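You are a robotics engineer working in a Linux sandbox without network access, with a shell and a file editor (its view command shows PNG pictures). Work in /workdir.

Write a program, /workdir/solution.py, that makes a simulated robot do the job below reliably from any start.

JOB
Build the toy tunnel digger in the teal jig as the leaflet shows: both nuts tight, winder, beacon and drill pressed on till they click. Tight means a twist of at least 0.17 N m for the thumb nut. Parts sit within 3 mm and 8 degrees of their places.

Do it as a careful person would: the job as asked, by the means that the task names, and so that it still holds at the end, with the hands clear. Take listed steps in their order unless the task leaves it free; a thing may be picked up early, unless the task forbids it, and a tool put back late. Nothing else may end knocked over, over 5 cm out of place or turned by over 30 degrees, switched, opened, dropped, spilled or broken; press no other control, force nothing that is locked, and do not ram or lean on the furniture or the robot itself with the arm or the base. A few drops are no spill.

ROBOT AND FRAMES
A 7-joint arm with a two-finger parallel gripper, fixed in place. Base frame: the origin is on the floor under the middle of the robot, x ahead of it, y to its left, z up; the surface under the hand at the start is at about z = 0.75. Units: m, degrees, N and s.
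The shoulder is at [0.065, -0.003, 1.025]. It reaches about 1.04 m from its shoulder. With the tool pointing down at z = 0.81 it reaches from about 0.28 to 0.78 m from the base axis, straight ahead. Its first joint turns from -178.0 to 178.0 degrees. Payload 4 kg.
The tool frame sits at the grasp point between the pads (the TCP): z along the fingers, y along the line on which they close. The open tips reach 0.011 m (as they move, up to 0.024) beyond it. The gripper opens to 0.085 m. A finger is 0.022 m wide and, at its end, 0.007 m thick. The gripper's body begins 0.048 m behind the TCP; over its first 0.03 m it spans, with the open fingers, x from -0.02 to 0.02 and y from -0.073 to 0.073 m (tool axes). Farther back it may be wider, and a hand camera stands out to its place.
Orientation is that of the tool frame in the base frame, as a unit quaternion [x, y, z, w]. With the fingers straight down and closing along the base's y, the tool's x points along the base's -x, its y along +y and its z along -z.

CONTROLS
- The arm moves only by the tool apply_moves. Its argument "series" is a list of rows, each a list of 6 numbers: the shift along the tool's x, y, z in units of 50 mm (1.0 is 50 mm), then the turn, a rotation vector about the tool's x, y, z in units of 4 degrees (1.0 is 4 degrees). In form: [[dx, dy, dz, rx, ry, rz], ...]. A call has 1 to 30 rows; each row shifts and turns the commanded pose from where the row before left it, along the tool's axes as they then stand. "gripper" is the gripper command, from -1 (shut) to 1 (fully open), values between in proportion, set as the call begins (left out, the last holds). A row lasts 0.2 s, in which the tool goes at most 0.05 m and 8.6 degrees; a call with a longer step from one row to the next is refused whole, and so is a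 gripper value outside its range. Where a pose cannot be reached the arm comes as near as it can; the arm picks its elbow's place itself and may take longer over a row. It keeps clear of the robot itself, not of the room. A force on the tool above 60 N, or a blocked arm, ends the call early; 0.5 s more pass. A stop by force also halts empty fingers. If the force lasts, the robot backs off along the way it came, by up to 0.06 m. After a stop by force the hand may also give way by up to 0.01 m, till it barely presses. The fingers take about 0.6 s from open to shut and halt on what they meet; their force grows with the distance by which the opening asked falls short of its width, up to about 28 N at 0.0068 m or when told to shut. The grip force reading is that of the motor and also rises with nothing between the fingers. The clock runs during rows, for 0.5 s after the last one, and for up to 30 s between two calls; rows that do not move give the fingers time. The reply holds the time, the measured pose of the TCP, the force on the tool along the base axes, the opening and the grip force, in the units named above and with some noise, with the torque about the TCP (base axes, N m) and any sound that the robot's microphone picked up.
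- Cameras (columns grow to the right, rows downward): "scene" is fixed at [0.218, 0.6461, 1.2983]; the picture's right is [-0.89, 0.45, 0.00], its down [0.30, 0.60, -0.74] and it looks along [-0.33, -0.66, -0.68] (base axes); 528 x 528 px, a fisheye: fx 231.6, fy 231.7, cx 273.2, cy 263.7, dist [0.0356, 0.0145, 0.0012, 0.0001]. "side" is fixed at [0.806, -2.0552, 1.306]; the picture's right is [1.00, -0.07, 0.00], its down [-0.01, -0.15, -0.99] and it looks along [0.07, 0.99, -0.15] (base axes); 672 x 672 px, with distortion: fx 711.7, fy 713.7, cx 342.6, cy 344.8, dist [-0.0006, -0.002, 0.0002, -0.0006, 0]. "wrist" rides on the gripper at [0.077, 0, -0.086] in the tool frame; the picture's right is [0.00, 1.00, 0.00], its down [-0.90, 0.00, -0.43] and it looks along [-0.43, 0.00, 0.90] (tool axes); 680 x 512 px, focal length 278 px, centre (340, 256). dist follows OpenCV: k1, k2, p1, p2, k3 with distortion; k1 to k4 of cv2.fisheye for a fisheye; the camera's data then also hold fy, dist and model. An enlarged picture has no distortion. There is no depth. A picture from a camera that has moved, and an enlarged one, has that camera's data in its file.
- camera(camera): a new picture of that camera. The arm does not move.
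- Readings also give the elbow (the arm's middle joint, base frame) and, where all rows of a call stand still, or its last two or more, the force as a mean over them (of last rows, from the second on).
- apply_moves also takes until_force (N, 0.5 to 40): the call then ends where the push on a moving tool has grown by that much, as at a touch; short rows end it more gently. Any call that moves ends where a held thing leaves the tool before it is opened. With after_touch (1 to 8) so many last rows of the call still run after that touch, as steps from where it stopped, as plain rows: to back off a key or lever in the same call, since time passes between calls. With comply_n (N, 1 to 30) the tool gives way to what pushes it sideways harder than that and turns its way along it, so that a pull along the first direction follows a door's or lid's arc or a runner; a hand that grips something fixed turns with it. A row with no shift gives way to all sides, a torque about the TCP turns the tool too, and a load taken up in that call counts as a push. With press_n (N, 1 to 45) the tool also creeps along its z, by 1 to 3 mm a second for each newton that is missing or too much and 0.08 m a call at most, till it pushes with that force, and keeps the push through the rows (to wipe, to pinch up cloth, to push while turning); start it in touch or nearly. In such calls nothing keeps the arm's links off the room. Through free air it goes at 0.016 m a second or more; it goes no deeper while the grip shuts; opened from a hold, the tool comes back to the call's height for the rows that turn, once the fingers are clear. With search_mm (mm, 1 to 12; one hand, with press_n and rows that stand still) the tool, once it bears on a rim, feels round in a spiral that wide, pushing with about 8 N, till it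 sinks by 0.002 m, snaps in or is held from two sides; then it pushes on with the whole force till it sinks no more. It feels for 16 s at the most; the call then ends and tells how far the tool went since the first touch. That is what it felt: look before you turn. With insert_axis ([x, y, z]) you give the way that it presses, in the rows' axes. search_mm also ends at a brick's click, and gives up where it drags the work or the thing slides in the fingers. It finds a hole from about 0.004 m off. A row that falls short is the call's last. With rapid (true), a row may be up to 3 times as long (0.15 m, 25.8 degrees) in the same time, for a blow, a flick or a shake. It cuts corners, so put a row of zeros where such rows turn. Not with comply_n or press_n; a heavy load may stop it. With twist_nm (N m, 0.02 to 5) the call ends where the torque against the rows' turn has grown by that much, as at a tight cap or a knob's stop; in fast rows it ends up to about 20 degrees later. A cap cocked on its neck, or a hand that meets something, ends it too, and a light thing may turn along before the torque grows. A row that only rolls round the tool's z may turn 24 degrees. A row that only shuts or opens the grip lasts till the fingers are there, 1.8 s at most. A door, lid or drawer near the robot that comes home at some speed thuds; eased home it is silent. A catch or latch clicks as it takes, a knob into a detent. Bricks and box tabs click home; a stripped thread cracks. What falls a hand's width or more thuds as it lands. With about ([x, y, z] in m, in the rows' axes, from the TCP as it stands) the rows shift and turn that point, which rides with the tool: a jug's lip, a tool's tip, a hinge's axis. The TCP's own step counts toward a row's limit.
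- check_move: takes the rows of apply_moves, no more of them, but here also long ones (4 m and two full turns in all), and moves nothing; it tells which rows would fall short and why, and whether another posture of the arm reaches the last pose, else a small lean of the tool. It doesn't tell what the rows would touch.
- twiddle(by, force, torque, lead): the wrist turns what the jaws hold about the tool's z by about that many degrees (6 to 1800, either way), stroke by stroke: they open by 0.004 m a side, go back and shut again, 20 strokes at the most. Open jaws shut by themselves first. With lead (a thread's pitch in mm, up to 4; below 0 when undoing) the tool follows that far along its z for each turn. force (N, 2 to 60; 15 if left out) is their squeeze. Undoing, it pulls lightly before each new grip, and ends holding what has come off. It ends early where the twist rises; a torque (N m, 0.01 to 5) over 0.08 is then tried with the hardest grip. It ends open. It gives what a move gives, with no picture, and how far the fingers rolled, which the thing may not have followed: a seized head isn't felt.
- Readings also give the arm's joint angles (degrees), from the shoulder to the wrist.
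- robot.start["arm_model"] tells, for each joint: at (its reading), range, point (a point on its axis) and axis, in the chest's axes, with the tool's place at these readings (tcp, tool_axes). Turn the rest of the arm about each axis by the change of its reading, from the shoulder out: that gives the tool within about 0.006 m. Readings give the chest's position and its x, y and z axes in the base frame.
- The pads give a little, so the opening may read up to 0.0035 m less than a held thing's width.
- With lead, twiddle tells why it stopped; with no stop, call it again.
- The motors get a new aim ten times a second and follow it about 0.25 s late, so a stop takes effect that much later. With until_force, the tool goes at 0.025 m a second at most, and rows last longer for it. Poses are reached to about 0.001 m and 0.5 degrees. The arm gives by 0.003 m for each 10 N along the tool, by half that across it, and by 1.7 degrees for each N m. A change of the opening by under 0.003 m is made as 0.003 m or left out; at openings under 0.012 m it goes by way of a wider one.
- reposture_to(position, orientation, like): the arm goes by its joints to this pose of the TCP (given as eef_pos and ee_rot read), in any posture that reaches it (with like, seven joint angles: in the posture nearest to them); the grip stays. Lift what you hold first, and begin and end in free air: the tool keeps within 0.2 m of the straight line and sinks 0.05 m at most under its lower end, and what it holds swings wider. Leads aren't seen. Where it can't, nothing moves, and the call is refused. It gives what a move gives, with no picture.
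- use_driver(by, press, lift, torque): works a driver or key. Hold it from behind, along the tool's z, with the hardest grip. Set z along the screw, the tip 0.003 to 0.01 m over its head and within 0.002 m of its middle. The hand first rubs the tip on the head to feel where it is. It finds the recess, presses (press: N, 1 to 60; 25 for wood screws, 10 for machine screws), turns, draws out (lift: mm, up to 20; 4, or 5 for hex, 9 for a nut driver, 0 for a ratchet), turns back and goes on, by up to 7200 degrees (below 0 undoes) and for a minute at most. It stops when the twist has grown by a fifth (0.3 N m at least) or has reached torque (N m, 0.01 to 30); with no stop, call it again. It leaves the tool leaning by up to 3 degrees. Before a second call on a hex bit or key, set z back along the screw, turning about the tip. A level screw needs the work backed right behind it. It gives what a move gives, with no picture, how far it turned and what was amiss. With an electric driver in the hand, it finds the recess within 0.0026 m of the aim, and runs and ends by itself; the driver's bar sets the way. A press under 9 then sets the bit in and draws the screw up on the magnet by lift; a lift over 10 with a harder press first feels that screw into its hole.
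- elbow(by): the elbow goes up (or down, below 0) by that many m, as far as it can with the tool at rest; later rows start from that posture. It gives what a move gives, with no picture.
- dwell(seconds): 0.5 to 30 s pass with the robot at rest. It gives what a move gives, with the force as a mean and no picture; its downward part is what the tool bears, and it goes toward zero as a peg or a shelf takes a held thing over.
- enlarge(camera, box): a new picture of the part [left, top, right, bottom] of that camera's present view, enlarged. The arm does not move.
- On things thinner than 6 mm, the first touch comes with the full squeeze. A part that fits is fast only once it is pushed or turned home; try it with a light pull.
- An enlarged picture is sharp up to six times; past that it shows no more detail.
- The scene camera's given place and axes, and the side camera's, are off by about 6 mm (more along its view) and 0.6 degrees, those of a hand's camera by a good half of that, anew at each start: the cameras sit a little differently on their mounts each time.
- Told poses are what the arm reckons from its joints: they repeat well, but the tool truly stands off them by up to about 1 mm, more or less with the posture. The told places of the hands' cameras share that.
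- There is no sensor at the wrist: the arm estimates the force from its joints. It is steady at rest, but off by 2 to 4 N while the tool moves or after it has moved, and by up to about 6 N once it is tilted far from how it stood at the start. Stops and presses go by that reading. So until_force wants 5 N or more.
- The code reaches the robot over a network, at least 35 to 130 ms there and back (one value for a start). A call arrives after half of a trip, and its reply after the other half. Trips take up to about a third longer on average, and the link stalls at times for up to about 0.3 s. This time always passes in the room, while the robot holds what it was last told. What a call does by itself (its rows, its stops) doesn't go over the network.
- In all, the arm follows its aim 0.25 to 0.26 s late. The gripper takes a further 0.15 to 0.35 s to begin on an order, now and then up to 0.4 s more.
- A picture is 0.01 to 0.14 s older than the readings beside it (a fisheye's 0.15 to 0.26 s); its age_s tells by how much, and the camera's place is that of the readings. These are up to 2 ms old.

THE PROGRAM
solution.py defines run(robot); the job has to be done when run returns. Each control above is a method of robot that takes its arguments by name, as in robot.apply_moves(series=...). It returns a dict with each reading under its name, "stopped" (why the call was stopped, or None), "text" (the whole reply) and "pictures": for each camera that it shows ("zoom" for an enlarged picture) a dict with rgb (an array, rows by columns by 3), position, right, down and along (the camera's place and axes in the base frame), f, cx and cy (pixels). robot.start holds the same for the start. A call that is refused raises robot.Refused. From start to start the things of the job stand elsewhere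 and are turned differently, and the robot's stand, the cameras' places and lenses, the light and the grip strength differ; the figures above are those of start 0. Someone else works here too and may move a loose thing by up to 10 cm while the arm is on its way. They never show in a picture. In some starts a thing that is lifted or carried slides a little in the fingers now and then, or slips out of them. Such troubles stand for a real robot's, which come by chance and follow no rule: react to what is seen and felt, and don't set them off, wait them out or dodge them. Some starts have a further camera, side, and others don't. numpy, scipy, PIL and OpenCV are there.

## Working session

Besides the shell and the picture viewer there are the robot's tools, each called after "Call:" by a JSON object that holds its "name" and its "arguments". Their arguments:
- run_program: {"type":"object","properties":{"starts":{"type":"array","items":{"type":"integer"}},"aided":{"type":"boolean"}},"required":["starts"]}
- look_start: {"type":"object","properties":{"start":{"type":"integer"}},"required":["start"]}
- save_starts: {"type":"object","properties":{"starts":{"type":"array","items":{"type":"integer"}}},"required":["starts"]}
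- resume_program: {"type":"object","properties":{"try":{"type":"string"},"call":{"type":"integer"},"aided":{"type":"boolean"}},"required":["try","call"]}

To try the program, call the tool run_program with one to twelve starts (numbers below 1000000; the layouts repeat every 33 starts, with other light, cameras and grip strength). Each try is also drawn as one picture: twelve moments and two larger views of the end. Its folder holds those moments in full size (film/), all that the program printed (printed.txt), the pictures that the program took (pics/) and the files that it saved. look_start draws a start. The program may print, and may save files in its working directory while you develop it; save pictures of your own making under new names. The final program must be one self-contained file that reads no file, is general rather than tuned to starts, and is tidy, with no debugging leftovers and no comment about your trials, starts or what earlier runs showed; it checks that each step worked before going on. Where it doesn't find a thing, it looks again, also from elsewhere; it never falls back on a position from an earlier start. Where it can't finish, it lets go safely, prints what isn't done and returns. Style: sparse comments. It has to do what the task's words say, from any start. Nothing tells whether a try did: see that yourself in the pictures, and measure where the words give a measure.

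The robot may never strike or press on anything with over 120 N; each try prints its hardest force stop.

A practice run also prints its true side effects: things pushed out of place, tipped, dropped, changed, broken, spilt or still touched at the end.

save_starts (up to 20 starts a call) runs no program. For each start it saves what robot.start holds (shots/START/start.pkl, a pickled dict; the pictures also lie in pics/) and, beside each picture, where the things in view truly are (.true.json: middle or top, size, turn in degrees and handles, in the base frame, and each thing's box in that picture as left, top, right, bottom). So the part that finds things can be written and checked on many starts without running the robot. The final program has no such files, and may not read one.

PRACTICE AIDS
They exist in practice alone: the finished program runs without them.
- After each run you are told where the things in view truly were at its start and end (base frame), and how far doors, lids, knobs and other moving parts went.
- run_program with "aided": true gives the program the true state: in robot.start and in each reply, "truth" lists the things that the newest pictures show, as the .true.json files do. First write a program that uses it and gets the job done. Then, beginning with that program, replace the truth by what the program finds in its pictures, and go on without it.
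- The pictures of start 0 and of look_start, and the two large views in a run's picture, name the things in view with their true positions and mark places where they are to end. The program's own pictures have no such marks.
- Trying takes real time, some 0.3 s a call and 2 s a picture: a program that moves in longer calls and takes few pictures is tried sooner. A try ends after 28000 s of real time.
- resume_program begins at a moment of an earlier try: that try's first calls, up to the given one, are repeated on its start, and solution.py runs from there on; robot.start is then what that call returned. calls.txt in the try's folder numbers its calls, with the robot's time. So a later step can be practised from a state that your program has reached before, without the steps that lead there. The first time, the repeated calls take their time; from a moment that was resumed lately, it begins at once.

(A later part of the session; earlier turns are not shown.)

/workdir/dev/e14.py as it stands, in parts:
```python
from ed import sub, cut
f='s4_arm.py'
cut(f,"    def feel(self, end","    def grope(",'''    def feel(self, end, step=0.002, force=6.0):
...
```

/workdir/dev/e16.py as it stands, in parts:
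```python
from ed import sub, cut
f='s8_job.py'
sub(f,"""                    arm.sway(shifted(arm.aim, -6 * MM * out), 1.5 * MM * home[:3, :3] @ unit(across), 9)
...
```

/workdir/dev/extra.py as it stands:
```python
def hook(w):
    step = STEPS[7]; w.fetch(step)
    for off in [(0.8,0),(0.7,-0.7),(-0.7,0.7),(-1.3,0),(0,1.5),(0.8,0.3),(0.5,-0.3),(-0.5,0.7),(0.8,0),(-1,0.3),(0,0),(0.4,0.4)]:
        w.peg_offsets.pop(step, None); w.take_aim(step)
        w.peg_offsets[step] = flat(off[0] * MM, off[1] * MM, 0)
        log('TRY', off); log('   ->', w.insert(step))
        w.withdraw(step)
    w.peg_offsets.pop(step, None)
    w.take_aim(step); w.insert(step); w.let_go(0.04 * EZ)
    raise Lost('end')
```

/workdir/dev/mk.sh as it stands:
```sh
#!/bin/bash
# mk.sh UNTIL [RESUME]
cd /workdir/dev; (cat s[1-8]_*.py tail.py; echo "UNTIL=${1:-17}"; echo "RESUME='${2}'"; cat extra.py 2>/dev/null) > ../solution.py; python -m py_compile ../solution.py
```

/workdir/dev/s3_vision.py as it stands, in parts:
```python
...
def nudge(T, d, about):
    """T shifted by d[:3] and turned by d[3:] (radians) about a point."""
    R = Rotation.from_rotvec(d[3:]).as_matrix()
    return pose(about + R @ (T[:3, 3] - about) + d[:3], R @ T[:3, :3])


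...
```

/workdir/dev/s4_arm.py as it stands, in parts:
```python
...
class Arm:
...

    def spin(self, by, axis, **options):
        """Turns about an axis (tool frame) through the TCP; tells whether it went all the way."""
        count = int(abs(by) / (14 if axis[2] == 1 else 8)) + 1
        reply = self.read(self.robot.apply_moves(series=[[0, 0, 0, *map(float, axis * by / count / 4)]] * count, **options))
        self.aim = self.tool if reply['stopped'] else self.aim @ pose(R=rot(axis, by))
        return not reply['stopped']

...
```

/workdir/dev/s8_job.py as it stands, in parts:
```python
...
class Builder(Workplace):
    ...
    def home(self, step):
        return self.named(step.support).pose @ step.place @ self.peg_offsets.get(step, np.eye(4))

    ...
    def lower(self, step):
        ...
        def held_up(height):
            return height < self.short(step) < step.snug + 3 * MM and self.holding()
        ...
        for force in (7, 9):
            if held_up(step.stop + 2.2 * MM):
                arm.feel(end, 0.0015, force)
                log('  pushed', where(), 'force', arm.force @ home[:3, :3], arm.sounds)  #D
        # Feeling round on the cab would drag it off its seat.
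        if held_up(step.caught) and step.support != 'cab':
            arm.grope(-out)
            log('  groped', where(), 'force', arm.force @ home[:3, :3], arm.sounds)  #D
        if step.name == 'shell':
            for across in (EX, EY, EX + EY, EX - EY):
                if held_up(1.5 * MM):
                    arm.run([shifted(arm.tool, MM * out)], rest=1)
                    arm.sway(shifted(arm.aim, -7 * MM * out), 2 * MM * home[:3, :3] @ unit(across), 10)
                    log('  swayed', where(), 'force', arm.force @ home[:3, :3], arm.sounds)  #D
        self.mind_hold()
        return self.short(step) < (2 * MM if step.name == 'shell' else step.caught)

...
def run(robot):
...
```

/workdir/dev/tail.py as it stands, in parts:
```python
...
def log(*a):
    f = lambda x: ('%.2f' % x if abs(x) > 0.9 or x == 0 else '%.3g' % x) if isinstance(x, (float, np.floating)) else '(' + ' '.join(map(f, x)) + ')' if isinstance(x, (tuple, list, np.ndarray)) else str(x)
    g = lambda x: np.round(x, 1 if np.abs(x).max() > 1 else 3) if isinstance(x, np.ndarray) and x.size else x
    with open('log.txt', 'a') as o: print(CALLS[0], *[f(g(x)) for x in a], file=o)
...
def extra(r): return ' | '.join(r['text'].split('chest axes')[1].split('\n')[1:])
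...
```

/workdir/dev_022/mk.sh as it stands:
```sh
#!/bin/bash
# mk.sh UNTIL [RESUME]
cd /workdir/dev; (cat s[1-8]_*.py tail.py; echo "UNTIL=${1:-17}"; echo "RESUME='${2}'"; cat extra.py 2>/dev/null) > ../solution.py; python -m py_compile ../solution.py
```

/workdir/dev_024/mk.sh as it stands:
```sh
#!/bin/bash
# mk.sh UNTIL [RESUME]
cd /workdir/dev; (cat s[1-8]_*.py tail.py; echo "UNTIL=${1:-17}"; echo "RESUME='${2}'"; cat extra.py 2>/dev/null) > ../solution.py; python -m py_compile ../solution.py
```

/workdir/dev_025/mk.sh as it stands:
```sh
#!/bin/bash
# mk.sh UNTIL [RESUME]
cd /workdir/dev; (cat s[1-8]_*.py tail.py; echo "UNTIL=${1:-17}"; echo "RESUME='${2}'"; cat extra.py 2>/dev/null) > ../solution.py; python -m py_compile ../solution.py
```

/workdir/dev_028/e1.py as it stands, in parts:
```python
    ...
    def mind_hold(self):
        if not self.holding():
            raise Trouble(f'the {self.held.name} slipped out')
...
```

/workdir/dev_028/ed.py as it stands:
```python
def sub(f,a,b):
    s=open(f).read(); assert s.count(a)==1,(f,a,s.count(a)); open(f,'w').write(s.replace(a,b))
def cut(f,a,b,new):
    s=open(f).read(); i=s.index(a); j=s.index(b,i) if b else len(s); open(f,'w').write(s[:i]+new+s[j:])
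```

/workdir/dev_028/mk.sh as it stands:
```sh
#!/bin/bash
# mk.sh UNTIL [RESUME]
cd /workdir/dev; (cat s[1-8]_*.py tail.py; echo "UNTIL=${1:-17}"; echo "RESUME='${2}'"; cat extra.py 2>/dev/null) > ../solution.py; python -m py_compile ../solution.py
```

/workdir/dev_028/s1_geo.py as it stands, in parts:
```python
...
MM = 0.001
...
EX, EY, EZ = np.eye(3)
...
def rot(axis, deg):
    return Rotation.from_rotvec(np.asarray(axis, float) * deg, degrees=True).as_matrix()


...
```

Call:
{"name": "resume_program", "arguments": {"try": "028_start34", "call": 184}}

```text
start 34: the program ran to its end; ended at 717 s after 155 calls; force stops 0; side effects: none; picture: runs/034_start34/film.png
truly, at the start (base frame, m): black chassis middle [0.228, 0.791, 0.784], turned 133.0 degrees; wheel axle middle [0.136, 0.737, 0.777], turned -45.0 degrees; wheel axle middle [0.19, 0.648, 0.777], turned -34.0 degrees; white motor middle [0.065, 0.646, 0.782], turned 136.0 degrees; red gear middle [0.366, 0.347, 0.761], turned -116.0 degrees; blue gear middle [0.109, 0.595, 0.761], turned 4.0 degrees; green shaft middle [0.202, 0.488, 0.772], turned 21.0 degrees; yellow shell middle [0.728, 0.348, 0.77], turned -36.0 degrees; exhaust pipe middle [0.305, 0.403, 0.773], turned -154.0 degrees; exhaust pipe middle [0.647, 0.264, 0.773], turned 58.0 degrees; red seat middle [0.463, 0.421, 0.765], turned 117.0 degrees; orange cab middle [0.63, 0.175, 0.774], turned 136.0 degrees; thumb nut middle [0.316, 0.461, 0.757], turned 68.0 degrees; thumb nut middle [0.398, 0.423, 0.757], turned -171.0 degrees; blue beacon middle [0.438, 0.328, 0.76], turned -2.0 degrees; silver winder middle [0.564, 0.445, 0.766], turned 58.0 degrees
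truly, at the end (base frame, m): black chassis middle [0.4, 0.556, 0.812], turned -45.0 degrees; wheel axle middle [0.447, 0.51, 0.792], turned -45.0 degrees; wheel axle middle [0.353, 0.603, 0.792], turned -44.0 degrees; white motor middle [0.371, 0.585, 0.814], turned 135.0 degrees; red gear middle [0.4, 0.556, 0.809], turned -47.0 degrees; green shaft middle [0.461, 0.495, 0.816], turned 46.0 degrees; yellow shell middle [0.399, 0.557, 0.828], turned -45.0 degrees; exhaust pipe middle [0.305, 0.403, 0.773], turned -154.0 degrees; exhaust pipe middle [0.647, 0.264, 0.773], turned 58.0 degrees; red seat middle [0.463, 0.421, 0.765], turned 117.0 degrees; orange cab middle [0.63, 0.175, 0.774], turned 136.0 degrees; thumb nut middle [0.316, 0.461, 0.757], turned 68.0 degrees; thumb nut middle [0.398, 0.423, 0.757], turned -171.0 degrees; blue beacon middle [0.438, 0.328, 0.76], turned -2.0 degrees; silver winder middle [0.564, 0.445, 0.766], turned 58.0 degrees; brown drill middle [0.518, 0.344, 0.768], turned -135.0 degrees
~~~~~~~~~~~~~~~~~~~~~~~~~~~~~~~~^^^
  File "solution.py", line 2083, in hook
    raise Lost('end')
<run_path>.Lost: end

left ['shell', 'nut', 'nut', 'winder', 'seat', 'cab', 'beacon', 'pipe', 'pipe', 'drill']
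```

```bash
cd /workdir/runs; cut -c1-150 034_start34/log.txt | grep -vE " hold | support | toy " | head -80
```

```text
184 plan shell 5.13 0.6 1.26 1.27 True tilt 24.00 roll 99.43
187 inspect shell (0.52 0.00 0.29 0.02) 851 moved (1.20 -1.80 0.00) 0.0916
195 TRY (0.8 0)
198 insert (-0.1 -0.1 2.50) force (-0.2 -0.8 1.50) ()
199   pushed (-0.1 0.1 2.50) force (-1.60 -3.50 -0.5) ()
200   pushed (-0.1 0.6 2.40) force (-1.10 -5.40 6.00) ()
202   swayed (-0.2 0.9 2.60) force (0.8 -2.80 1.50) ()
204   swayed (-0.2 1.20 2.70) force (-0.9 -2.90 0.5) ()
206   swayed (-0.3 1.20 2.60) force (0.4 -2.50 2.40) ()
208   swayed (0.279 0.896 -0.403) force (-1.00 -5.20 6.20) ()
208    -> True
211 TRY (0.7 -0.7)
214 insert (0.455 0.07 -0.537) force (0.5 -2.80 4.10) ()
214    -> True
217 TRY (-0.7 0.7)
220 insert (0.1 -0.1 15.60) force (-1.30 0.2 1.10) ()
221   pushed (0.3 -0.7 15.60) force (-2.20 -1.90 1.80) ()
222   pushed (0.3 -0.4 15.60) force (0.3 -1.80 1.20) ()
223   grope stopped in row 2: it sank and bears again, or is held from two sides; 
223   groped (1.50 -1.90 2.70) force (-1.30 -1.70 0.3) ()
225   swayed (1.90 -1.90 -0.4) force (1.50 -3.10 4.60) ()
225    -> True
228 TRY (-1.30 0)
231 insert (-0.2 0.1 15.60) force (-0.4 -1.30 0.5) ()
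232   pushed (-0.2 0.7 15.60) force (-1.50 -0.9 -0.1) ()
233   pushed (-0.3 0.6 15.60) force (-0.2 -1.90 -1.10) ()
234   grope stopped in row 2: it sank and bears again, or is held from two sides; 
234   groped (2.70 1.30 -0.2) force (1.30 -2.80 -0.6) ()
234    -> True
237 TRY (0 1.50)
240 insert (0.3 -0.2 15.20) force (1.90 -1.40 1.50) ()
241   pushed (0.2 -0.2 2.80) force (1.00 -2.30 0.7) ()
242   pushed (0.3 0.6 2.80) force (1.50 -6.20 6.50) ()
244   swayed (0.3 0.5 2.80) force (-0.3 -3.50 -1.20) ()
246   swayed (0.1 1.00 3.00) force (1.50 -3.70 2.10) ()
248   swayed (0.2 0.4 2.80) force (1.30 -1.30 0.4) ()
250   swayed (0.4 0.4 2.90) force (-0.1 -1.70 1.40) ()
250    -> False
253 TRY (0.8 0.3)
256 insert (0.2 -0.1 3.00) force (1.30 -0.1 -0.2) ()
257   pushed (0.1 -0.2 3.00) force (1.30 -0.2 2.00) ()
258   pushed (-0.2 1.10 2.80) force (0.6 -3.70 7.70) ()
260   swayed (-0.2 1.10 2.90) force (1.10 -3.80 -0.1) ()
262   swayed (0.1 1.00 2.90) force (1.90 -0.2 1.30) ()
264   swayed (0.1 1.00 2.90) force (-1.80 -1.30 1.10) ()
266   swayed (0.112 0.98 -0.187) force (-0.3 -3.40 3.30) ()
266    -> True
269 TRY (0.5 -0.3)
272 insert (-0.167 0.238 0.187) force (-0.1 0.1 3.10) ()
272    -> True
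275 TRY (-0.5 0.7)
278 insert (0.4 0.5 3.10) force (1.80 0.3 3.90) ()
279   pushed (0.5 0.6 3.10) force (1.60 0.6 4.40) ()
280   pushed (0.5 0.8 3.00) force (2.00 -2.10 10.70) ()
282   swayed (0.5 1.20 3.00) force (1.80 -5.10 8.70) ()
284   swayed (0.4 0.8 3.10) force (1.20 -2.10 -0.1) ()
286   swayed (0.7 0.9 3.00) force (0.7 -3.00 0.7) ()
288   swayed (1.10 1.00 -0.2) force (0.2 -1.30 5.80) ()
288    -> True
291 TRY (0.8 0)
294 insert (0.013 0.21 0.254) force (0.4 -2.40 2.20) ()
294    -> True
297 TRY (-1 0.3)
300 insert (-0.5 -0.2 16.20) force (-0.4 -1.30 1.90) ()
301   pushed (-0.6 -0.00 16.20) force (0.5 -2.20 1.20) ()
302   pushed (-0.6 0.1 16.20) force (0.1 -2.20 2.50) ()
303   grope stopped in row 2: it sank and bears again, or is held from two sides; 
303   groped (0.8 -1.10 3.10) force (2.10 -0.6 -0.2) ()
305   swayed (0.8 -0.4 3.20) force (1.10 -1.40 1.30) ()
307   swayed (0.98 0.414 0.408) force (2.70 0.6 4.50) ()
307    -> True
310 TRY (0 0)
313 insert (0.2 0.1 3.30) force (-0.4 -1.10 2.90) ()
314   pushed (0.2 0.1 3.30) force (-0.3 -1.70 2.10) ()
315   pushed (0.2 0.2 3.30) force (-0.5 -2.00 2.40) ()
317   swayed (0.3 1.20 0.1) force (1.80 -3.40 4.80) ()
317    -> True
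320 TRY (0.4 0.4)
323 insert (0.00 0.2 3.10) force (-1.80 -1.80 2.60) ()
324   pushed (0.00 0.2 3.10) force (-2.10 -2.30 1.70) ()
```

```bash
cd /workdir/dev; cp s8_job.py /tmp/s8_sway.py; cp s4_arm.py /tmp/s4_sway.py; cat > e17.py <<'E'
from ed import sub, cut
f='s8_job.py'
cut(f,"        if step.name == 'shell':\n            for across","        self.mind_hold()\n        return self.short",'''        for radius in (1.5 * MM, 2.5 * MM):
            if step.name == 'shell' and held_up(1.5 * MM):
                arm.wiggle(radius)
                log('  wiggled', where(), 'force', arm.force @ home[:3, :3], arm.sounds, extra(arm.reply)[:150])  #D
''')
f='s4_arm.py'
sub(f,"    def spin(self",'''    def wiggle(self, radius):
        """Presses down lightly while circling and twisting a little, so that a part slips off a narrow ledge."""
        path = [nudge(self.aim, np.r_[rot(EZ, 45 * k) @ EX * radius, 0, 0, 0.01 * np.sin(k / 2)], self.aim[:3, 3]) for k in range(26)]
        self.run([*path, self.aim], rest=2, press_n=6, insert_axis=[float(c) for c in -self.tool[2, :3]])
        self.aim = self.tool

    def spin(self''')
E
python e17.py; ./mk.sh 8 /workdir/runs/028_start34/state7.pkl
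```

```text
(no output)
```

Call:
{"name": "resume_program", "arguments": {"try": "028_start34", "call": 184}}

```text
start 34: the program ran to its end; ended at 580 s after 106 calls; force stops 0; side effects: none; picture: runs/035_start34/film.png
truly, at the start (base frame, m): black chassis middle [0.228, 0.791, 0.784], turned 133.0 degrees; wheel axle middle [0.136, 0.737, 0.777], turned -45.0 degrees; wheel axle middle [0.19, 0.648, 0.777], turned -34.0 degrees; white motor middle [0.065, 0.646, 0.782], turned 136.0 degrees; red gear middle [0.366, 0.347, 0.761], turned -116.0 degrees; blue gear middle [0.109, 0.595, 0.761], turned 4.0 degrees; green shaft middle [0.202, 0.488, 0.772], turned 21.0 degrees; yellow shell middle [0.728, 0.348, 0.77], turned -36.0 degrees; exhaust pipe middle [0.305, 0.403, 0.773], turned -154.0 degrees; exhaust pipe middle [0.647, 0.264, 0.773], turned 58.0 degrees; red seat middle [0.463, 0.421, 0.765], turned 117.0 degrees; orange cab middle [0.63, 0.175, 0.774], turned 136.0 degrees; thumb nut middle [0.316, 0.461, 0.757], turned 68.0 degrees; thumb nut middle [0.398, 0.423, 0.757], turned -171.0 degrees; blue beacon middle [0.438, 0.328, 0.76], turned -2.0 degrees; silver winder middle [0.564, 0.445, 0.766], turned 58.0 degrees
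truly, at the end (base frame, m): black chassis middle [0.4, 0.556, 0.812], turned -44.0 degrees; wheel axle middle [0.447, 0.51, 0.792], turned -45.0 degrees; wheel axle middle [0.353, 0.602, 0.792], turned -44.0 degrees; white motor middle [0.371, 0.584, 0.814], turned 136.0 degrees; red gear middle [0.4, 0.556, 0.809], turned -47.0 degrees; blue gear middle [0.423, 0.533, 0.809], turned 16.0 degrees; green shaft middle [0.462, 0.495, 0.816], turned 46.0 degrees; yellow shell middle [0.4, 0.556, 0.828], turned -44.0 degrees; exhaust pipe middle [0.305, 0.403, 0.773], turned -154.0 degrees; exhaust pipe middle [0.647, 0.264, 0.773], turned 58.0 degrees; red seat middle [0.463, 0.421, 0.765], turned 117.0 degrees; orange cab middle [0.63, 0.175, 0.774], turned 136.0 degrees; thumb nut middle [0.316, 0.461, 0.757], turned 68.0 degrees; thumb nut middle [0.398, 0.423, 0.757], turned -171.0 degrees; blue beacon middle [0.438, 0.328, 0.76], turned -2.0 degrees; silver winder middle [0.564, 0.445, 0.766], turned 58.0 degrees
~~~~~~~~~~~~~~~~~~~~~~~~~~~~~~~~^^^
  File "solution.py", line 2087, in hook
    raise Lost('end')
<run_path>.Lost: end

left ['shell', 'nut', 'nut', 'winder', 'seat', 'cab', 'beacon', 'pipe', 'pipe', 'drill']
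```

```bash
cd /workdir/runs; cut -c1-250 035_start34/log.txt | grep -vE " hold | support | toy | pushed | grope " | head -80
```

```text
184 plan shell 5.13 0.6 1.26 1.27 True tilt 24.00 roll 99.43
187 inspect shell (0.5 0.00 0.26 0.02) 851 moved (1.60 -1.50 0.00) 0.218
195 TRY (0.8 0)
198 insert (0.00 -0.5 2.00) force (0.353 -0.92 -0.00) ()
199   wiggled (0.5 1.00 -1.00) force (-2.90 0.1 6.30) () 
199    -> True
202 TRY (0.7 -0.7)
205 insert (-0.8 0.6 15.10) force (-0.8 -2.20 0.7) ()
208   groped (-0.8 -0.4 7.60) force (-1.10 -1.10 0.9) ()
209   wiggled (-0.145 0.452 -0.113) force (-0.5 0.2 6.90) () 
209    -> True
212 TRY (-0.7 0.7)
215 insert (-0.3 0.6 16.40) force (-0.1 -1.00 1.20) ()
218   groped (4.10 -0.2 0.2) force (-0.7 -1.30 0.9) ()
218    -> True
221 TRY (-1.30 0)
224 insert (0.2 0.00 3.60) force (0.7 -0.8 2.00) ()
227   wiggled (0.3 1.40 0.6) force (0.7 -2.00 4.50) () 
227    -> True
230 TRY (0 1.50)
233 insert (-0.5 0.4 16.50) force (-1.60 -0.1 2.60) ()
236   groped (2.20 -3.50 0.7) force (0.1 2.40 0.6) ()
236    -> True
239 TRY (0.8 0.3)
242 insert (0.5 0.1 3.60) force (-1.10 0.5 2.30) ()
244    -> True
247 TRY (0.5 -0.3)
250 insert (0.263 0.13 0.97) force (2.10 0.00 1.30) ()
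250    -> True
253 TRY (-0.5 0.7)
256 insert (-0.218 0.408 0.589) force (-0.7 -1.70 3.20) ()
256    -> True
259 TRY (0.8 0)
262 insert (-0.436 0.768 0.533) force (-2.00 -1.50 4.10) ()
262    -> True
265 TRY (-1 0.3)
268 insert (-0.29 0.496 0.594) force (1.00 -0.9 1.90) ()
268    -> True
271 TRY (0 0)
274 insert (-0.293 0.326 0.621) force (-0.6 -0.6 2.40) ()
274    -> True
277 TRY (0.4 0.4)
280 insert (-0.195 0.412 0.559) force (0.3 -2.30 1.40) ()
280    -> True
286 insert (0.055 0.707 0.317) force (-0.3 -2.00 0.6) ()
289 Traceback (most recent call last):
  File "solution.py", line 2063, in run
    globals().get('hook', lambda w: 0)(w)
    ~~~~~~~~~~~~~~~~~~~~~~~~~~~~~~~~~~^^^
  File "solution.py", line 2087, in hook
    raise Lost('end')
<run_path>.Lost: end
```

```bash
cd /workdir/dev; mv extra.py extra_shell.py; ./mk.sh 17; cp -r /workdir/dev /workdir/dev_036
```

```text
(no output)
```

Call:
{"name": "run_program", "arguments": {"starts": [48,50,51,52,53,54,55,57,58,59,60,61]}}

```text
start 48: the program ran to its end; ended at 965 s after 561 calls; force stops 0; side effects: none; picture: runs/036_start48/film.png
truly, at the start (base frame, m): black chassis middle [0.335, 0.675, 0.784], turned -45.0 degrees; wheel axle middle [0.193, 0.691, 0.777], turned -44.0 degrees; wheel axle middle [0.332, 0.541, 0.777], turned -38.0 degrees; white motor middle [0.281, 0.457, 0.782], turned -110.0 degrees; red gear middle [0.167, 0.535, 0.761], turned -42.0 degrees; blue gear middle [0.11, 0.62, 0.761], turned -95.0 degrees; green shaft middle [0.357, 0.393, 0.772], turned 49.0 degrees; yellow shell middle [0.691, 0.312, 0.77], turned -38.0 degrees; exhaust pipe middle [0.799, 0.145, 0.773], turned 42.0 degrees; exhaust pipe middle [0.626, 0.422, 0.773], turned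 30.0 degrees; red seat middle [0.768, 0.396, 0.765], turned -69.0 degrees; orange cab middle [0.4, 0.282, 0.774], turned 136.0 degrees; thumb nut middle [0.484, 0.337, 0.757], turned 91.0 degrees; thumb nut middle [0.451, 0.223, 0.757], turned -22.0 degrees; blue beacon middle [0.786, 0.194, 0.76], turned -5.0 degrees; silver winder middle [0.541, 0.194, 0.766], turned 71.0 degrees
truly, at the end (base frame, m): black chassis middle [0.47, 0.485, 0.812], turned -46.0 degrees; wheel axle middle [0.516, 0.438, 0.792], turned -47.0 degrees; wheel axle middle [0.425, 0.534, 0.792], turned -46.0 degrees; white motor middle [0.443, 0.514, 0.814], turned -46.0 degrees; red gear middle [0.47, 0.485, 0.809], turned -8.0 degrees; blue gear middle [0.493, 0.462, 0.809], turned -89.0 degrees; green shaft middle [0.529, 0.423, 0.816], turned 52.0 degrees; yellow shell middle [0.471, 0.486, 0.828], turned -45.0 degrees; exhaust pipe middle [0.472, 0.459, 0.857], turned -19.0 degrees; exhaust pipe middle [0.498, 0.485, 0.857], turned -45.0 degrees; red seat middle [0.509, 0.446, 0.849], turned -46.0 degrees; orange cab middle [0.51, 0.446, 0.858], turned 134.0 degrees; thumb nut middle [0.47, 0.485, 0.841], turned 156.0 degrees; thumb nut middle [0.413, 0.544, 0.841], turned -30.0 degrees; blue beacon middle [0.51, 0.446, 0.886], turned 40.0 degrees; silver winder middle [0.443, 0.514, 0.851], turned 135.0 degrees
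left []

start 50: the program ran to its end; ended at 1009 s after 557 calls; force stops 0; side effects: none; picture: runs/036_start50/film.png
truly, at the start (base frame, m): black chassis middle [0.16, 0.775, 0.784], turned -39.0 degrees; wheel axle middle [0.04, 0.724, 0.777], turned -62.0 degrees; wheel axle middle [0.141, 0.636, 0.777], turned -75.0 degrees; white motor middle [0.003, 0.633, 0.782], turned -101.0 degrees; red gear middle [0.258, 0.863, 0.761], turned 146.0 degrees; blue gear middle [0.077, 0.568, 0.761], turned 58.0 degrees; green shaft middle [0.19, 0.481, 0.772], turned 45.0 degrees; yellow shell middle [0.693, 0.411, 0.77], turned -143.0 degrees; exhaust pipe middle [0.593, 0.428, 0.773], turned 5.0 degrees; exhaust pipe middle [0.303, 0.308, 0.773], turned 30.0 degrees; red seat middle [0.634, 0.269, 0.765], turned 35.0 degrees; orange cab middle [0.42, 0.211, 0.774], turned 119.0 degrees; thumb nut middle [0.348, 0.373, 0.757], turned 38.0 degrees; thumb nut middle [0.48, 0.451, 0.757], turned 69.0 degrees; blue beacon middle [0.546, 0.186, 0.76], turned 42.0 degrees; silver winder middle [0.361, 0.303, 0.766], turned 139.0 degrees
truly, at the end (base frame, m): black chassis middle [0.329, 0.556, 0.812], turned -45.0 degrees; wheel axle middle [0.376, 0.51, 0.792], turned -45.0 degrees; wheel axle middle [0.282, 0.604, 0.792], turned -45.0 degrees; white motor middle [0.301, 0.584, 0.814], turned -45.0 degrees; blue gear middle [0.352, 0.532, 0.809], turned 93.0 degrees; green shaft middle [0.389, 0.495, 0.816], turned 54.0 degrees; yellow shell middle [0.33, 0.556, 0.828], turned -45.0 degrees; exhaust pipe middle [0.33, 0.53, 0.857], turned 97.0 degrees; exhaust pipe middle [0.356, 0.556, 0.857], turned 121.0 degrees; red seat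 middle [0.37, 0.517, 0.849], turned -45.0 degrees; orange cab middle [0.37, 0.517, 0.858], turned 135.0 degrees; thumb nut middle [0.329, 0.556, 0.841], turned 116.0 degrees; thumb nut middle [0.271, 0.614, 0.841], turned 46.0 degrees; blue beacon middle [0.37, 0.517, 0.886], turned 88.0 degrees; silver winder middle [0.301, 0.584, 0.851], turned -44.0 degrees; brown drill middle [0.437, 0.447, 0.814], turned -136.0 degrees
left []

start 51: the program ran to its end; ended at 1441 s after 802 calls; force stops 0; side effects: none; picture: runs/036_start51/film.png
truly, at the start (base frame, m): black chassis middle [0.268, 0.793, 0.784], turned 135.0 degrees; wheel axle middle [0.135, 0.766, 0.777], turned -42.0 degrees; wheel axle middle [0.218, 0.622, 0.777], turned -28.0 degrees; white motor middle [0.226, 0.511, 0.782], turned -158.0 degrees; red gear middle [0.43, 0.37, 0.761], turned 110.0 degrees; blue gear middle [0.136, 0.658, 0.761], turned 108.0 degrees; green shaft middle [0.354, 0.525, 0.772], turned 38.0 degrees; yellow shell middle [0.778, 0.403, 0.77], turned 42.0 degrees; exhaust pipe middle [0.63, 0.444, 0.773], turned 130.0 degrees; exhaust pipe middle [0.648, 0.195, 0.773], turned 168.0 degrees; red seat middle [0.602, 0.264, 0.765], turned 104.0 degrees; orange cab middle [0.719, 0.248, 0.774], turned 117.0 degrees; thumb nut middle [0.584, 0.469, 0.757], turned 3.0 degrees; thumb nut middle [0.404, 0.432, 0.757], turned -17.0 degrees; blue beacon middle [0.541, 0.285, 0.76], turned -146.0 degrees; silver winder middle [0.639, 0.303, 0.766], turned -142.0 degrees
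truly, at the end (base frame, m): black chassis middle [0.434, 0.591, 0.812], turned -45.0 degrees; wheel axle middle [0.482, 0.546, 0.792], turned -44.0 degrees; wheel axle middle [0.387, 0.638, 0.792], turned -44.0 degrees; white motor middle [0.406, 0.62, 0.814], turned 134.0 degrees; red gear middle [0.434, 0.592, 0.809], turned -6.0 degrees; blue gear middle [0.458, 0.569, 0.809], turned 145.0 degrees; green shaft middle [0.494, 0.531, 0.816], turned 46.0 degrees; yellow shell middle [0.435, 0.592, 0.828], turned -45.0 degrees; exhaust pipe middle [0.461, 0.592, 0.857], turned 84.0 degrees; exhaust pipe middle [0.435, 0.565, 0.857], turned -78.0 degrees; red seat middle [0.475, 0.553, 0.849], turned -45.0 degrees; orange cab middle [0.474, 0.553, 0.858], turned 135.0 degrees; thumb nut middle [0.376, 0.649, 0.841], turned 13.0 degrees; thumb nut middle [0.434, 0.591, 0.841], turned 8.0 degrees; blue beacon middle [0.474, 0.553, 0.886], turned 169.0 degrees; silver winder middle [0.406, 0.62, 0.851], turned -46.0 degrees
left []

start 52: the program ran to its end; ended at 977 s after 555 calls; force stops 0; side effects: none; picture: runs/036_start52/film.png
truly, at the start (base frame, m): black chassis middle [0.285, 0.757, 0.784], turned -41.0 degrees; wheel axle middle [0.174, 0.691, 0.777], turned -33.0 degrees; wheel axle middle [0.279, 0.626, 0.777], turned -44.0 degrees; white motor middle [0.076, 0.629, 0.782], turned -47.0 degrees; red gear middle [0.167, 0.513, 0.761], turned 35.0 degrees; blue gear middle [0.241, 0.485, 0.761], turned 110.0 degrees; green shaft middle [0.332, 0.411, 0.772], turned 31.0 degrees; yellow shell middle [0.662, 0.331, 0.77], turned -43.0 degrees; exhaust pipe middle [0.497, 0.384, 0.773], turned 112.0 degrees; exhaust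 pipe middle [0.627, 0.249, 0.773], turned -15.0 degrees; red seat middle [0.804, 0.199, 0.765], turned -47.0 degrees; orange cab middle [0.658, 0.104, 0.774], turned 116.0 degrees; thumb nut middle [0.43, 0.298, 0.757], turned 39.0 degrees; thumb nut middle [0.537, 0.154, 0.757], turned -116.0 degrees; blue beacon middle [0.406, 0.373, 0.76], turned -71.0 degrees; silver winder middle [0.614, 0.193, 0.766], turned 61.0 degrees
truly, at the end (base frame, m): black chassis middle [0.435, 0.521, 0.812], turned -44.0 degrees; wheel axle middle [0.482, 0.475, 0.792], turned -43.0 degrees; wheel axle middle [0.387, 0.567, 0.792], turned -43.0 degrees; white motor middle [0.406, 0.548, 0.814], turned -44.0 degrees; red gear middle [0.435, 0.52, 0.809], turned 74.0 degrees; blue gear middle [0.459, 0.497, 0.809], turned 144.0 degrees; green shaft middle [0.496, 0.461, 0.816], turned 56.0 degrees; yellow shell middle [0.436, 0.521, 0.828], turned -43.0 degrees; exhaust pipe middle [0.462, 0.521, 0.857], turned -155.0 degrees; exhaust pipe middle [0.437, 0.494, 0.857], turned 93.0 degrees; red seat middle [0.476, 0.483, 0.849], turned -44.0 degrees; orange cab middle [0.477, 0.483, 0.858], turned 136.0 degrees; thumb nut middle [0.435, 0.521, 0.841], turned 112.0 degrees; thumb nut middle [0.376, 0.578, 0.841], turned -105.0 degrees; blue beacon middle [0.477, 0.483, 0.886], turned -54.0 degrees; silver winder middle [0.406, 0.548, 0.851], turned 136.0 degrees
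left []

start 53: the program ran to its end; ended at 988 s after 549 calls; force stops 0; side effects: none; picture: runs/036_start53/film.png
truly, at the start (base frame, m): black chassis middle [0.695, 0.415, 0.784], turned -13.0 degrees; wheel axle middle [0.489, 0.408, 0.777], turned -94.0 degrees; wheel axle middle [0.478, 0.3, 0.777], turned -105.0 degrees; white motor middle [0.401, 0.424, 0.782], turned -83.0 degrees; red gear middle [0.456, 0.477, 0.761], turned -177.0 degrees; blue gear middle [0.483, 0.205, 0.761], turned 164.0 degrees; green shaft middle [0.411, 0.145, 0.772], turned 16.0 degrees; yellow shell middle [0.609, -0.143, 0.77], turned -94.0 degrees; exhaust pipe middle [0.39, -0.147, 0.773], turned 51.0 degrees; exhaust pipe middle [0.766, -0.222, 0.773], turned 57.0 degrees; red seat middle [0.436, -0.01, 0.765], turned -48.0 degrees; orange cab middle [0.512, -0.275, 0.774], turned -114.0 degrees; thumb nut middle [0.438, 0.05, 0.757], turned -135.0 degrees; thumb nut middle [0.386, 0.055, 0.757], turned 151.0 degrees; blue beacon middle [0.618, -0.293, 0.76], turned -18.0 degrees; silver winder middle [0.487, -0.34, 0.766], turned 112.0 degrees
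truly, at the end (base frame, m): black chassis middle [0.575, 0.11, 0.812], turned -91.0 degrees; wheel axle middle [0.573, 0.044, 0.792], turned -90.0 degrees; wheel axle middle [0.575, 0.177, 0.792], turned -91.0 degrees; white motor middle [0.576, 0.151, 0.814], turned -91.0 degrees; blue gear middle [0.575, 0.077, 0.809], turned -157.0 degrees; green shaft middle [0.573, 0.025, 0.816], turned 2.0 degrees; yellow shell middle [0.574, 0.111, 0.828], turned -92.0 degrees; exhaust pipe middle [0.591, 0.091, 0.857], turned 169.0 degrees; exhaust pipe middle [0.555, 0.092, 0.857], turned 160.0 degrees; red seat middle [0.572, 0.054, 0.849], turned -92.0 degrees; orange cab middle [0.572, 0.055, 0.858], turned -92.0 degrees; thumb nut middle [0.575, 0.11, 0.841], turned -72.0 degrees; thumb nut middle [0.576, 0.192, 0.841], turned 51.0 degrees; blue beacon middle [0.572, 0.055, 0.886], turned 10.0 degrees; silver winder middle [0.576, 0.151, 0.851], turned -92.0 degrees; brown drill middle [0.572, -0.042, 0.814], turned 178.0 degrees
left []

start 54: the program ran to its end; ended at 1123 s after 609 calls; force stops 0; side effects: none; picture: runs/036_start54/film.png
truly, at the start (base frame, m): black chassis middle [0.325, 0.725, 0.784], turned -47.0 degrees; wheel axle middle [0.228, 0.681, 0.777], turned -42.0 degrees; wheel axle middle [0.298, 0.589, 0.777], turned -63.0 degrees; white motor middle [0.148, 0.633, 0.782], turned -99.0 degrees; red gear middle [0.168, 0.555, 0.761], turned -43.0 degrees; blue gear middle [0.327, 0.42, 0.761], turned -30.0 degrees; green shaft middle [0.402, 0.443, 0.772], turned 59.0 degrees; yellow shell middle [0.849, 0.366, 0.77], turned 61.0 degrees; exhaust pipe middle [0.439, 0.365, 0.773], turned 54.0 degrees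; exhaust pipe middle [0.47, 0.446, 0.773], turned -24.0 degrees; red seat middle [0.534, 0.215, 0.765], turned 110.0 degrees; orange cab middle [0.686, 0.367, 0.774], turned 127.0 degrees; thumb nut middle [0.496, 0.33, 0.757], turned -103.0 degrees; thumb nut middle [0.632, 0.418, 0.757], turned 77.0 degrees; blue beacon middle [0.735, 0.115, 0.76], turned 158.0 degrees; silver winder middle [0.613, 0.179, 0.766], turned -12.0 degrees
truly, at the end (base frame, m): black chassis middle [0.505, 0.52, 0.812], turned -44.0 degrees; wheel axle middle [0.553, 0.474, 0.792], turned -42.0 degrees; wheel axle middle [0.457, 0.566, 0.792], turned -43.0 degrees; white motor middle [0.475, 0.547, 0.814], turned -44.0 degrees; red gear middle [0.505, 0.52, 0.809], turned 53.0 degrees; blue gear middle [0.529, 0.498, 0.809], turned -86.0 degrees; green shaft middle [0.568, 0.461, 0.816], turned 57.0 degrees; yellow shell middle [0.505, 0.519, 0.828], turned -44.0 degrees; exhaust pipe middle [0.506, 0.493, 0.857], turned 145.0 degrees; exhaust pipe middle [0.531, 0.52, 0.857], turned 50.0 degrees; red seat middle [0.546, 0.48, 0.849], turned -45.0 degrees; orange cab middle [0.546, 0.481, 0.858], turned 137.0 degrees; thumb nut middle [0.446, 0.577, 0.841], turned -109.0 degrees; thumb nut middle [0.505, 0.52, 0.841], turned -1.0 degrees; blue beacon middle [0.546, 0.481, 0.886], turned -170.0 degrees; silver winder middle [0.475, 0.547, 0.851], turned 137.0 degrees
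left []

start 55: the program ran to its end; ended at 1073 s after 586 calls; force stops 0; side effects: none; picture: runs/036_start55/film.png
truly, at the start (base frame, m): black chassis middle [0.266, 0.852, 0.784], turned -157.0 degrees; wheel axle middle [0.147, 0.723, 0.777], turned -50.0 degrees; wheel axle middle [0.22, 0.631, 0.777], turned -61.0 degrees; white motor middle [0.061, 0.678, 0.782], turned -59.0 degrees; red gear middle [0.099, 0.587, 0.761], turned -154.0 degrees; blue gear middle [0.093, 0.772, 0.761], turned 84.0 degrees; green shaft middle [0.226, 0.481, 0.772], turned 50.0 degrees; yellow shell middle [0.746, 0.385, 0.77], turned 123.0 degrees; exhaust pipe middle [0.416, 0.385, 0.773], turned 111.0 degrees; exhaust pipe middle [0.657, 0.255, 0.773], turned -10.0 degrees; red seat middle [0.64, 0.196, 0.765], turned -98.0 degrees; orange cab middle [0.485, 0.227, 0.774], turned -148.0 degrees; thumb nut middle [0.37, 0.48, 0.757], turned 27.0 degrees; thumb nut middle [0.373, 0.333, 0.757], turned -82.0 degrees; blue beacon middle [0.69, 0.326, 0.76], turned -109.0 degrees; silver winder middle [0.563, 0.454, 0.766], turned 15.0 degrees
truly, at the end (base frame, m): black chassis middle [0.399, 0.556, 0.812], turned -45.0 degrees; wheel axle middle [0.447, 0.511, 0.792], turned -44.0 degrees; wheel axle middle [0.352, 0.603, 0.792], turned -44.0 degrees; white motor middle [0.37, 0.584, 0.814], turned -45.0 degrees; red gear middle [0.399, 0.556, 0.809], turned -147.0 degrees; green shaft middle [0.46, 0.496, 0.816], turned 55.0 degrees; yellow shell middle [0.4, 0.556, 0.828], turned -44.0 degrees; exhaust pipe middle [0.427, 0.556, 0.857], turned -158.0 degrees; exhaust pipe middle [0.401, 0.529, 0.857], turned 96.0 degrees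; red seat middle [0.441, 0.516, 0.849], turned -44.0 degrees; orange cab middle [0.441, 0.518, 0.858], turned -134.0 degrees; thumb nut middle [0.399, 0.556, 0.841], turned 93.0 degrees; thumb nut middle [0.341, 0.614, 0.841], turned -103.0 degrees; blue beacon middle [0.441, 0.518, 0.886], turned -108.0 degrees; silver winder middle [0.37, 0.584, 0.851], turned 136.0 degrees; brown drill middle [0.508, 0.448, 0.814], turned -134.0 degrees
left []

start 57: the program ran to its end; ended at 963 s after 541 calls; force stops 0; side effects: none; picture: runs/036_start57/film.png
truly, at the start (base frame, m): black chassis middle [0.181, 0.738, 0.784], turned -39.0 degrees; wheel axle middle [0.025, 0.709, 0.777], turned -33.0 degrees; wheel axle middle [0.136, 0.628, 0.777], turned -59.0 degrees; white motor middle [0.194, 0.572, 0.782], turned 68.0 degrees; red gear middle [0.257, 0.333, 0.761], turned 139.0 degrees; blue gear middle [0.101, 0.521, 0.761], turned -116.0 degrees; green shaft middle [0.191, 0.479, 0.772], turned 43.0 degrees; yellow shell middle [0.683, 0.316, 0.77], turned -59.0 degrees; exhaust pipe middle [0.414, 0.246, 0.773], turned 132.0 degrees; exhaust pipe middle [0.576, 0.402, 0.773], turned 138.0 degrees; red seat middle [0.349, 0.327, 0.765], turned -102.0 degrees; orange cab middle [0.516, 0.177, 0.774], turned 37.0 degrees; thumb nut middle [0.252, 0.431, 0.757], turned 119.0 degrees; thumb nut middle [0.295, 0.461, 0.757], turned 51.0 degrees; blue beacon middle [0.441, 0.447, 0.76], turned -162.0 degrees; silver winder middle [0.531, 0.389, 0.766], turned 58.0 degrees
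truly, at the end (base frame, m): black chassis middle [0.329, 0.556, 0.812], turned -45.0 degrees; wheel axle middle [0.376, 0.51, 0.792], turned -45.0 degrees; wheel axle middle [0.283, 0.604, 0.792], turned -45.0 degrees; white motor middle [0.3, 0.585, 0.814], turned 135.0 degrees; red gear middle [0.329, 0.557, 0.809], turned -168.0 degrees; blue gear middle [0.352, 0.533, 0.809], turned -112.0 degrees; green shaft middle [0.39, 0.496, 0.816], turned 54.0 degrees; yellow shell middle [0.33, 0.556, 0.828], turned -45.0 degrees; exhaust pipe middle [0.331, 0.53, 0.857], turned -120.0 degrees; exhaust pipe middle [0.356, 0.557, 0.857], turned -132.0 degrees; red seat middle [0.37, 0.516, 0.849], turned -45.0 degrees; orange cab middle [0.37, 0.517, 0.858], turned 135.0 degrees; thumb nut middle [0.27, 0.614, 0.841], turned 81.0 degrees; thumb nut middle [0.329, 0.556, 0.841], turned 106.0 degrees; blue beacon middle [0.37, 0.517, 0.886], turned -56.0 degrees; silver winder middle [0.3, 0.585, 0.851], turned 137.0 degrees
left []

start 58: the program ran to its end; ended at 304 s after 107 calls; force stops 0; side effects: none; picture: runs/036_start58/film.png
truly, at the start (base frame, m): black chassis middle [0.707, 0.393, 0.784], turned -87.0 degrees; wheel axle middle [0.6, 0.466, 0.777], turned -90.0 degrees; wheel axle middle [0.601, 0.376, 0.777], turned -105.0 degrees; white motor middle [0.504, 0.497, 0.782], turned 164.0 degrees; red gear middle [0.502, 0.382, 0.761], turned 179.0 degrees; blue gear middle [0.597, 0.304, 0.761], turned 5.0 degrees; green shaft middle [0.539, 0.215, 0.772], turned 32.0 degrees; yellow shell middle [0.719, -0.084, 0.77], turned -93.0 degrees; exhaust pipe middle [0.59, 0.054, 0.773], turned 110.0 degrees; exhaust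 pipe middle [0.477, -0.061, 0.773], turned -120.0 degrees; red seat middle [0.534, -0.105, 0.765], turned -58.0 degrees; orange cab middle [0.52, -0.288, 0.774], turned 170.0 degrees; thumb nut middle [0.527, 0.072, 0.757], turned 162.0 degrees; thumb nut middle [0.534, 0.022, 0.757], turned 133.0 degrees; blue beacon middle [0.838, -0.173, 0.76], turned -75.0 degrees; silver winder middle [0.735, -0.267, 0.766], turned 88.0 degrees
truly, at the end (base frame, m): black chassis middle [0.675, 0.16, 0.812], turned -90.0 degrees; wheel axle middle [0.6, 0.466, 0.777], turned -90.0 degrees; wheel axle middle [0.565, 0.155, 0.777], turned -25.0 degrees; white motor middle [0.504, 0.497, 0.782], turned 164.0 degrees; red gear middle [0.502, 0.382, 0.761], turned 179.0 degrees; blue gear middle [0.597, 0.304, 0.761], turned 5.0 degrees; green shaft middle [0.534, 0.217, 0.772], turned -157.0 degrees; yellow shell middle [0.719, -0.084, 0.77], turned -93.0 degrees; exhaust pipe middle [0.59, 0.054, 0.773], turned 110.0 degrees; exhaust pipe middle [0.477, -0.061, 0.773], turned -120.0 degrees; red seat middle [0.534, -0.105, 0.765], turned -58.0 degrees; orange cab middle [0.52, -0.288, 0.774], turned 170.0 degrees; thumb nut middle [0.527, 0.072, 0.757], turned 162.0 degrees; thumb nut middle [0.534, 0.022, 0.757], turned 133.0 degrees; blue beacon middle [0.838, -0.173, 0.76], turned -75.0 degrees; silver winder middle [0.735, -0.267, 0.766], turned 88.0 degrees
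ion.py", line 1452, in search
    raise Lost(f'the {thing.name} was not found')
<run_path>.Lost: the axle was not found

left ['axle', 'axle', 'motor', 'red gear', 'blue gear', 'shaft', 'shell', 'nut', 'nut', 'winder', 'seat', 'cab', 'beacon', 'pipe', 'pipe', 'drill']

start 59: the program ran to its end; ended at 1071 s after 589 calls; force stops 0; side effects: none; picture: runs/036_start59/film.png
truly, at the start (base frame, m): black chassis middle [0.179, 0.66, 0.784], turned -48.0 degrees; wheel axle middle [0.031, 0.62, 0.777], turned -60.0 degrees; wheel axle middle [0.146, 0.55, 0.777], turned -66.0 degrees; white motor middle [0.054, 0.484, 0.782], turned -172.0 degrees; red gear middle [0.164, 0.351, 0.761], turned 180.0 degrees; blue gear middle [0.101, 0.431, 0.761], turned -12.0 degrees; green shaft middle [0.203, 0.42, 0.772], turned 28.0 degrees; yellow shell middle [0.668, 0.306, 0.77], turned 147.0 degrees; exhaust pipe middle [0.5, 0.367, 0.773], turned -51.0 degrees; exhaust pipe middle [0.241, 0.351, 0.773], turned 30.0 degrees; red seat middle [0.285, 0.391, 0.765], turned -152.0 degrees; orange cab middle [0.56, 0.097, 0.774], turned 81.0 degrees; thumb nut middle [0.337, 0.362, 0.757], turned 2.0 degrees; thumb nut middle [0.318, 0.217, 0.757], turned 47.0 degrees; blue beacon middle [0.424, 0.373, 0.76], turned -139.0 degrees; silver winder middle [0.355, 0.318, 0.766], turned -142.0 degrees
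truly, at the end (base frame, m): black chassis middle [0.329, 0.485, 0.812], turned -46.0 degrees; wheel axle middle [0.376, 0.439, 0.792], turned -46.0 degrees; wheel axle middle [0.282, 0.533, 0.792], turned -45.0 degrees; white motor middle [0.301, 0.514, 0.814], turned -46.0 degrees; red gear middle [0.329, 0.485, 0.809], turned -127.0 degrees; blue gear middle [0.352, 0.462, 0.809], turned -10.0 degrees; green shaft middle [0.388, 0.424, 0.816], turned 45.0 degrees; yellow shell middle [0.329, 0.486, 0.828], turned -46.0 degrees; exhaust pipe middle [0.329, 0.46, 0.857], turned 39.0 degrees; exhaust pipe middle [0.356, 0.485, 0.857], turned 103.0 degrees; red seat middle [0.367, 0.445, 0.849], turned -45.0 degrees; orange cab middle [0.368, 0.447, 0.858], turned 134.0 degrees; thumb nut middle [0.329, 0.485, 0.841], turned 56.0 degrees; thumb nut middle [0.271, 0.544, 0.841], turned -35.0 degrees; blue beacon middle [0.368, 0.447, 0.886], turned -64.0 degrees; silver winder middle [0.301, 0.514, 0.851], turned -45.0 degrees
left []

start 60: the program ran to its end; ended at 977 s after 565 calls; force stops 0; side effects: none; picture: runs/036_start60/film.png
truly, at the start (base frame, m): black chassis middle [0.438, 0.569, 0.784], turned 38.0 degrees; wheel axle middle [0.288, 0.482, 0.777], turned -60.0 degrees; wheel axle middle [0.365, 0.408, 0.777], turned -60.0 degrees; white motor middle [0.248, 0.386, 0.782], turned 75.0 degrees; red gear middle [0.387, 0.177, 0.761], turned -40.0 degrees; blue gear middle [0.478, 0.168, 0.761], turned -133.0 degrees; green shaft middle [0.432, 0.237, 0.772], turned 58.0 degrees; yellow shell middle [0.746, 0.108, 0.77], turned -47.0 degrees; exhaust pipe middle [0.491, 0.046, 0.773], turned 60.0 degrees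; exhaust pipe middle [0.634, -0.043, 0.773], turned 97.0 degrees; red seat middle [0.86, 0.004, 0.765], turned -56.0 degrees; orange cab middle [0.549, 0.106, 0.774], turned 35.0 degrees; thumb nut middle [0.604, 0.144, 0.757], turned 85.0 degrees; thumb nut middle [0.445, 0.132, 0.757], turned -17.0 degrees; blue beacon middle [0.692, -0.093, 0.76], turned 53.0 degrees; silver winder middle [0.756, -0.096, 0.766], turned -60.0 degrees
truly, at the end (base frame, m): black chassis middle [0.541, 0.273, 0.812], turned -45.0 degrees; wheel axle middle [0.589, 0.228, 0.792], turned 136.0 degrees; wheel axle middle [0.493, 0.319, 0.792], turned 136.0 degrees; white motor middle [0.513, 0.301, 0.814], turned -45.0 degrees; red gear middle [0.541, 0.274, 0.809], turned -86.0 degrees; blue gear middle [0.565, 0.251, 0.809], turned 146.0 degrees; green shaft middle [0.602, 0.214, 0.816], turned 46.0 degrees; yellow shell middle [0.541, 0.274, 0.828], turned -44.0 degrees; exhaust pipe middle [0.567, 0.274, 0.857], turned 16.0 degrees; exhaust pipe middle [0.543, 0.247, 0.857], turned 53.0 degrees; red seat middle [0.582, 0.234, 0.849], turned -45.0 degrees; orange cab middle [0.581, 0.235, 0.858], turned -45.0 degrees; thumb nut middle [0.541, 0.273, 0.841], turned 87.0 degrees; thumb nut middle [0.482, 0.331, 0.841], turned -11.0 degrees; blue beacon middle [0.581, 0.235, 0.886], turned 98.0 degrees; silver winder middle [0.513, 0.301, 0.851], turned -45.0 degrees
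left []

start 61: the program ran to its end; ended at 1083 s after 595 calls; force stops 0; side effects: none; picture: runs/036_start61/film.png
truly, at the start (base frame, m): black chassis middle [0.161, 0.748, 0.784], turned -46.0 degrees; wheel axle middle [0.046, 0.711, 0.777], turned -33.0 degrees; wheel axle middle [0.129, 0.614, 0.777], turned -22.0 degrees; white motor middle [0.064, 0.537, 0.782], turned -59.0 degrees; red gear middle [0.001, 0.604, 0.761], turned -43.0 degrees; blue gear middle [-0.026, 0.654, 0.761], turned 123.0 degrees; green shaft middle [0.199, 0.467, 0.772], turned 49.0 degrees; yellow shell middle [0.708, 0.309, 0.77], turned 75.0 degrees; exhaust pipe middle [0.555, 0.297, 0.773], turned 65.0 degrees; exhaust pipe middle [0.636, 0.174, 0.773], turned -89.0 degrees; red seat middle [0.324, 0.362, 0.765], turned -140.0 degrees; orange cab middle [0.468, 0.154, 0.774], turned 23.0 degrees; thumb nut middle [0.288, 0.486, 0.757], turned -148.0 degrees; thumb nut middle [0.243, 0.363, 0.757], turned 37.0 degrees; blue beacon middle [0.344, 0.407, 0.76], turned -66.0 degrees; silver winder middle [0.463, 0.441, 0.766], turned 27.0 degrees
truly, at the end (base frame, m): black chassis middle [0.329, 0.555, 0.812], turned -43.0 degrees; wheel axle middle [0.378, 0.511, 0.792], turned -43.0 degrees; wheel axle middle [0.281, 0.601, 0.792], turned -43.0 degrees; white motor middle [0.299, 0.582, 0.814], turned -43.0 degrees; red gear middle [0.329, 0.556, 0.809], turned -25.0 degrees; blue gear middle [0.353, 0.533, 0.809], turned 119.0 degrees; green shaft middle [0.391, 0.497, 0.816], turned 56.0 degrees; yellow shell middle [0.329, 0.556, 0.828], turned -43.0 degrees; exhaust pipe middle [0.355, 0.556, 0.857], turned 173.0 degrees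; exhaust pipe middle [0.33, 0.529, 0.857], turned 32.0 degrees; red seat middle [0.37, 0.518, 0.849], turned -43.0 degrees; orange cab middle [0.37, 0.518, 0.858], turned 47.0 degrees; thumb nut middle [0.329, 0.555, 0.841], turned -82.0 degrees; thumb nut middle [0.269, 0.611, 0.841], turned 7.0 degrees; blue beacon middle [0.37, 0.518, 0.886], turned -50.0 degrees; silver winder middle [0.299, 0.582, 0.851], turned 137.0 degrees
left []
```

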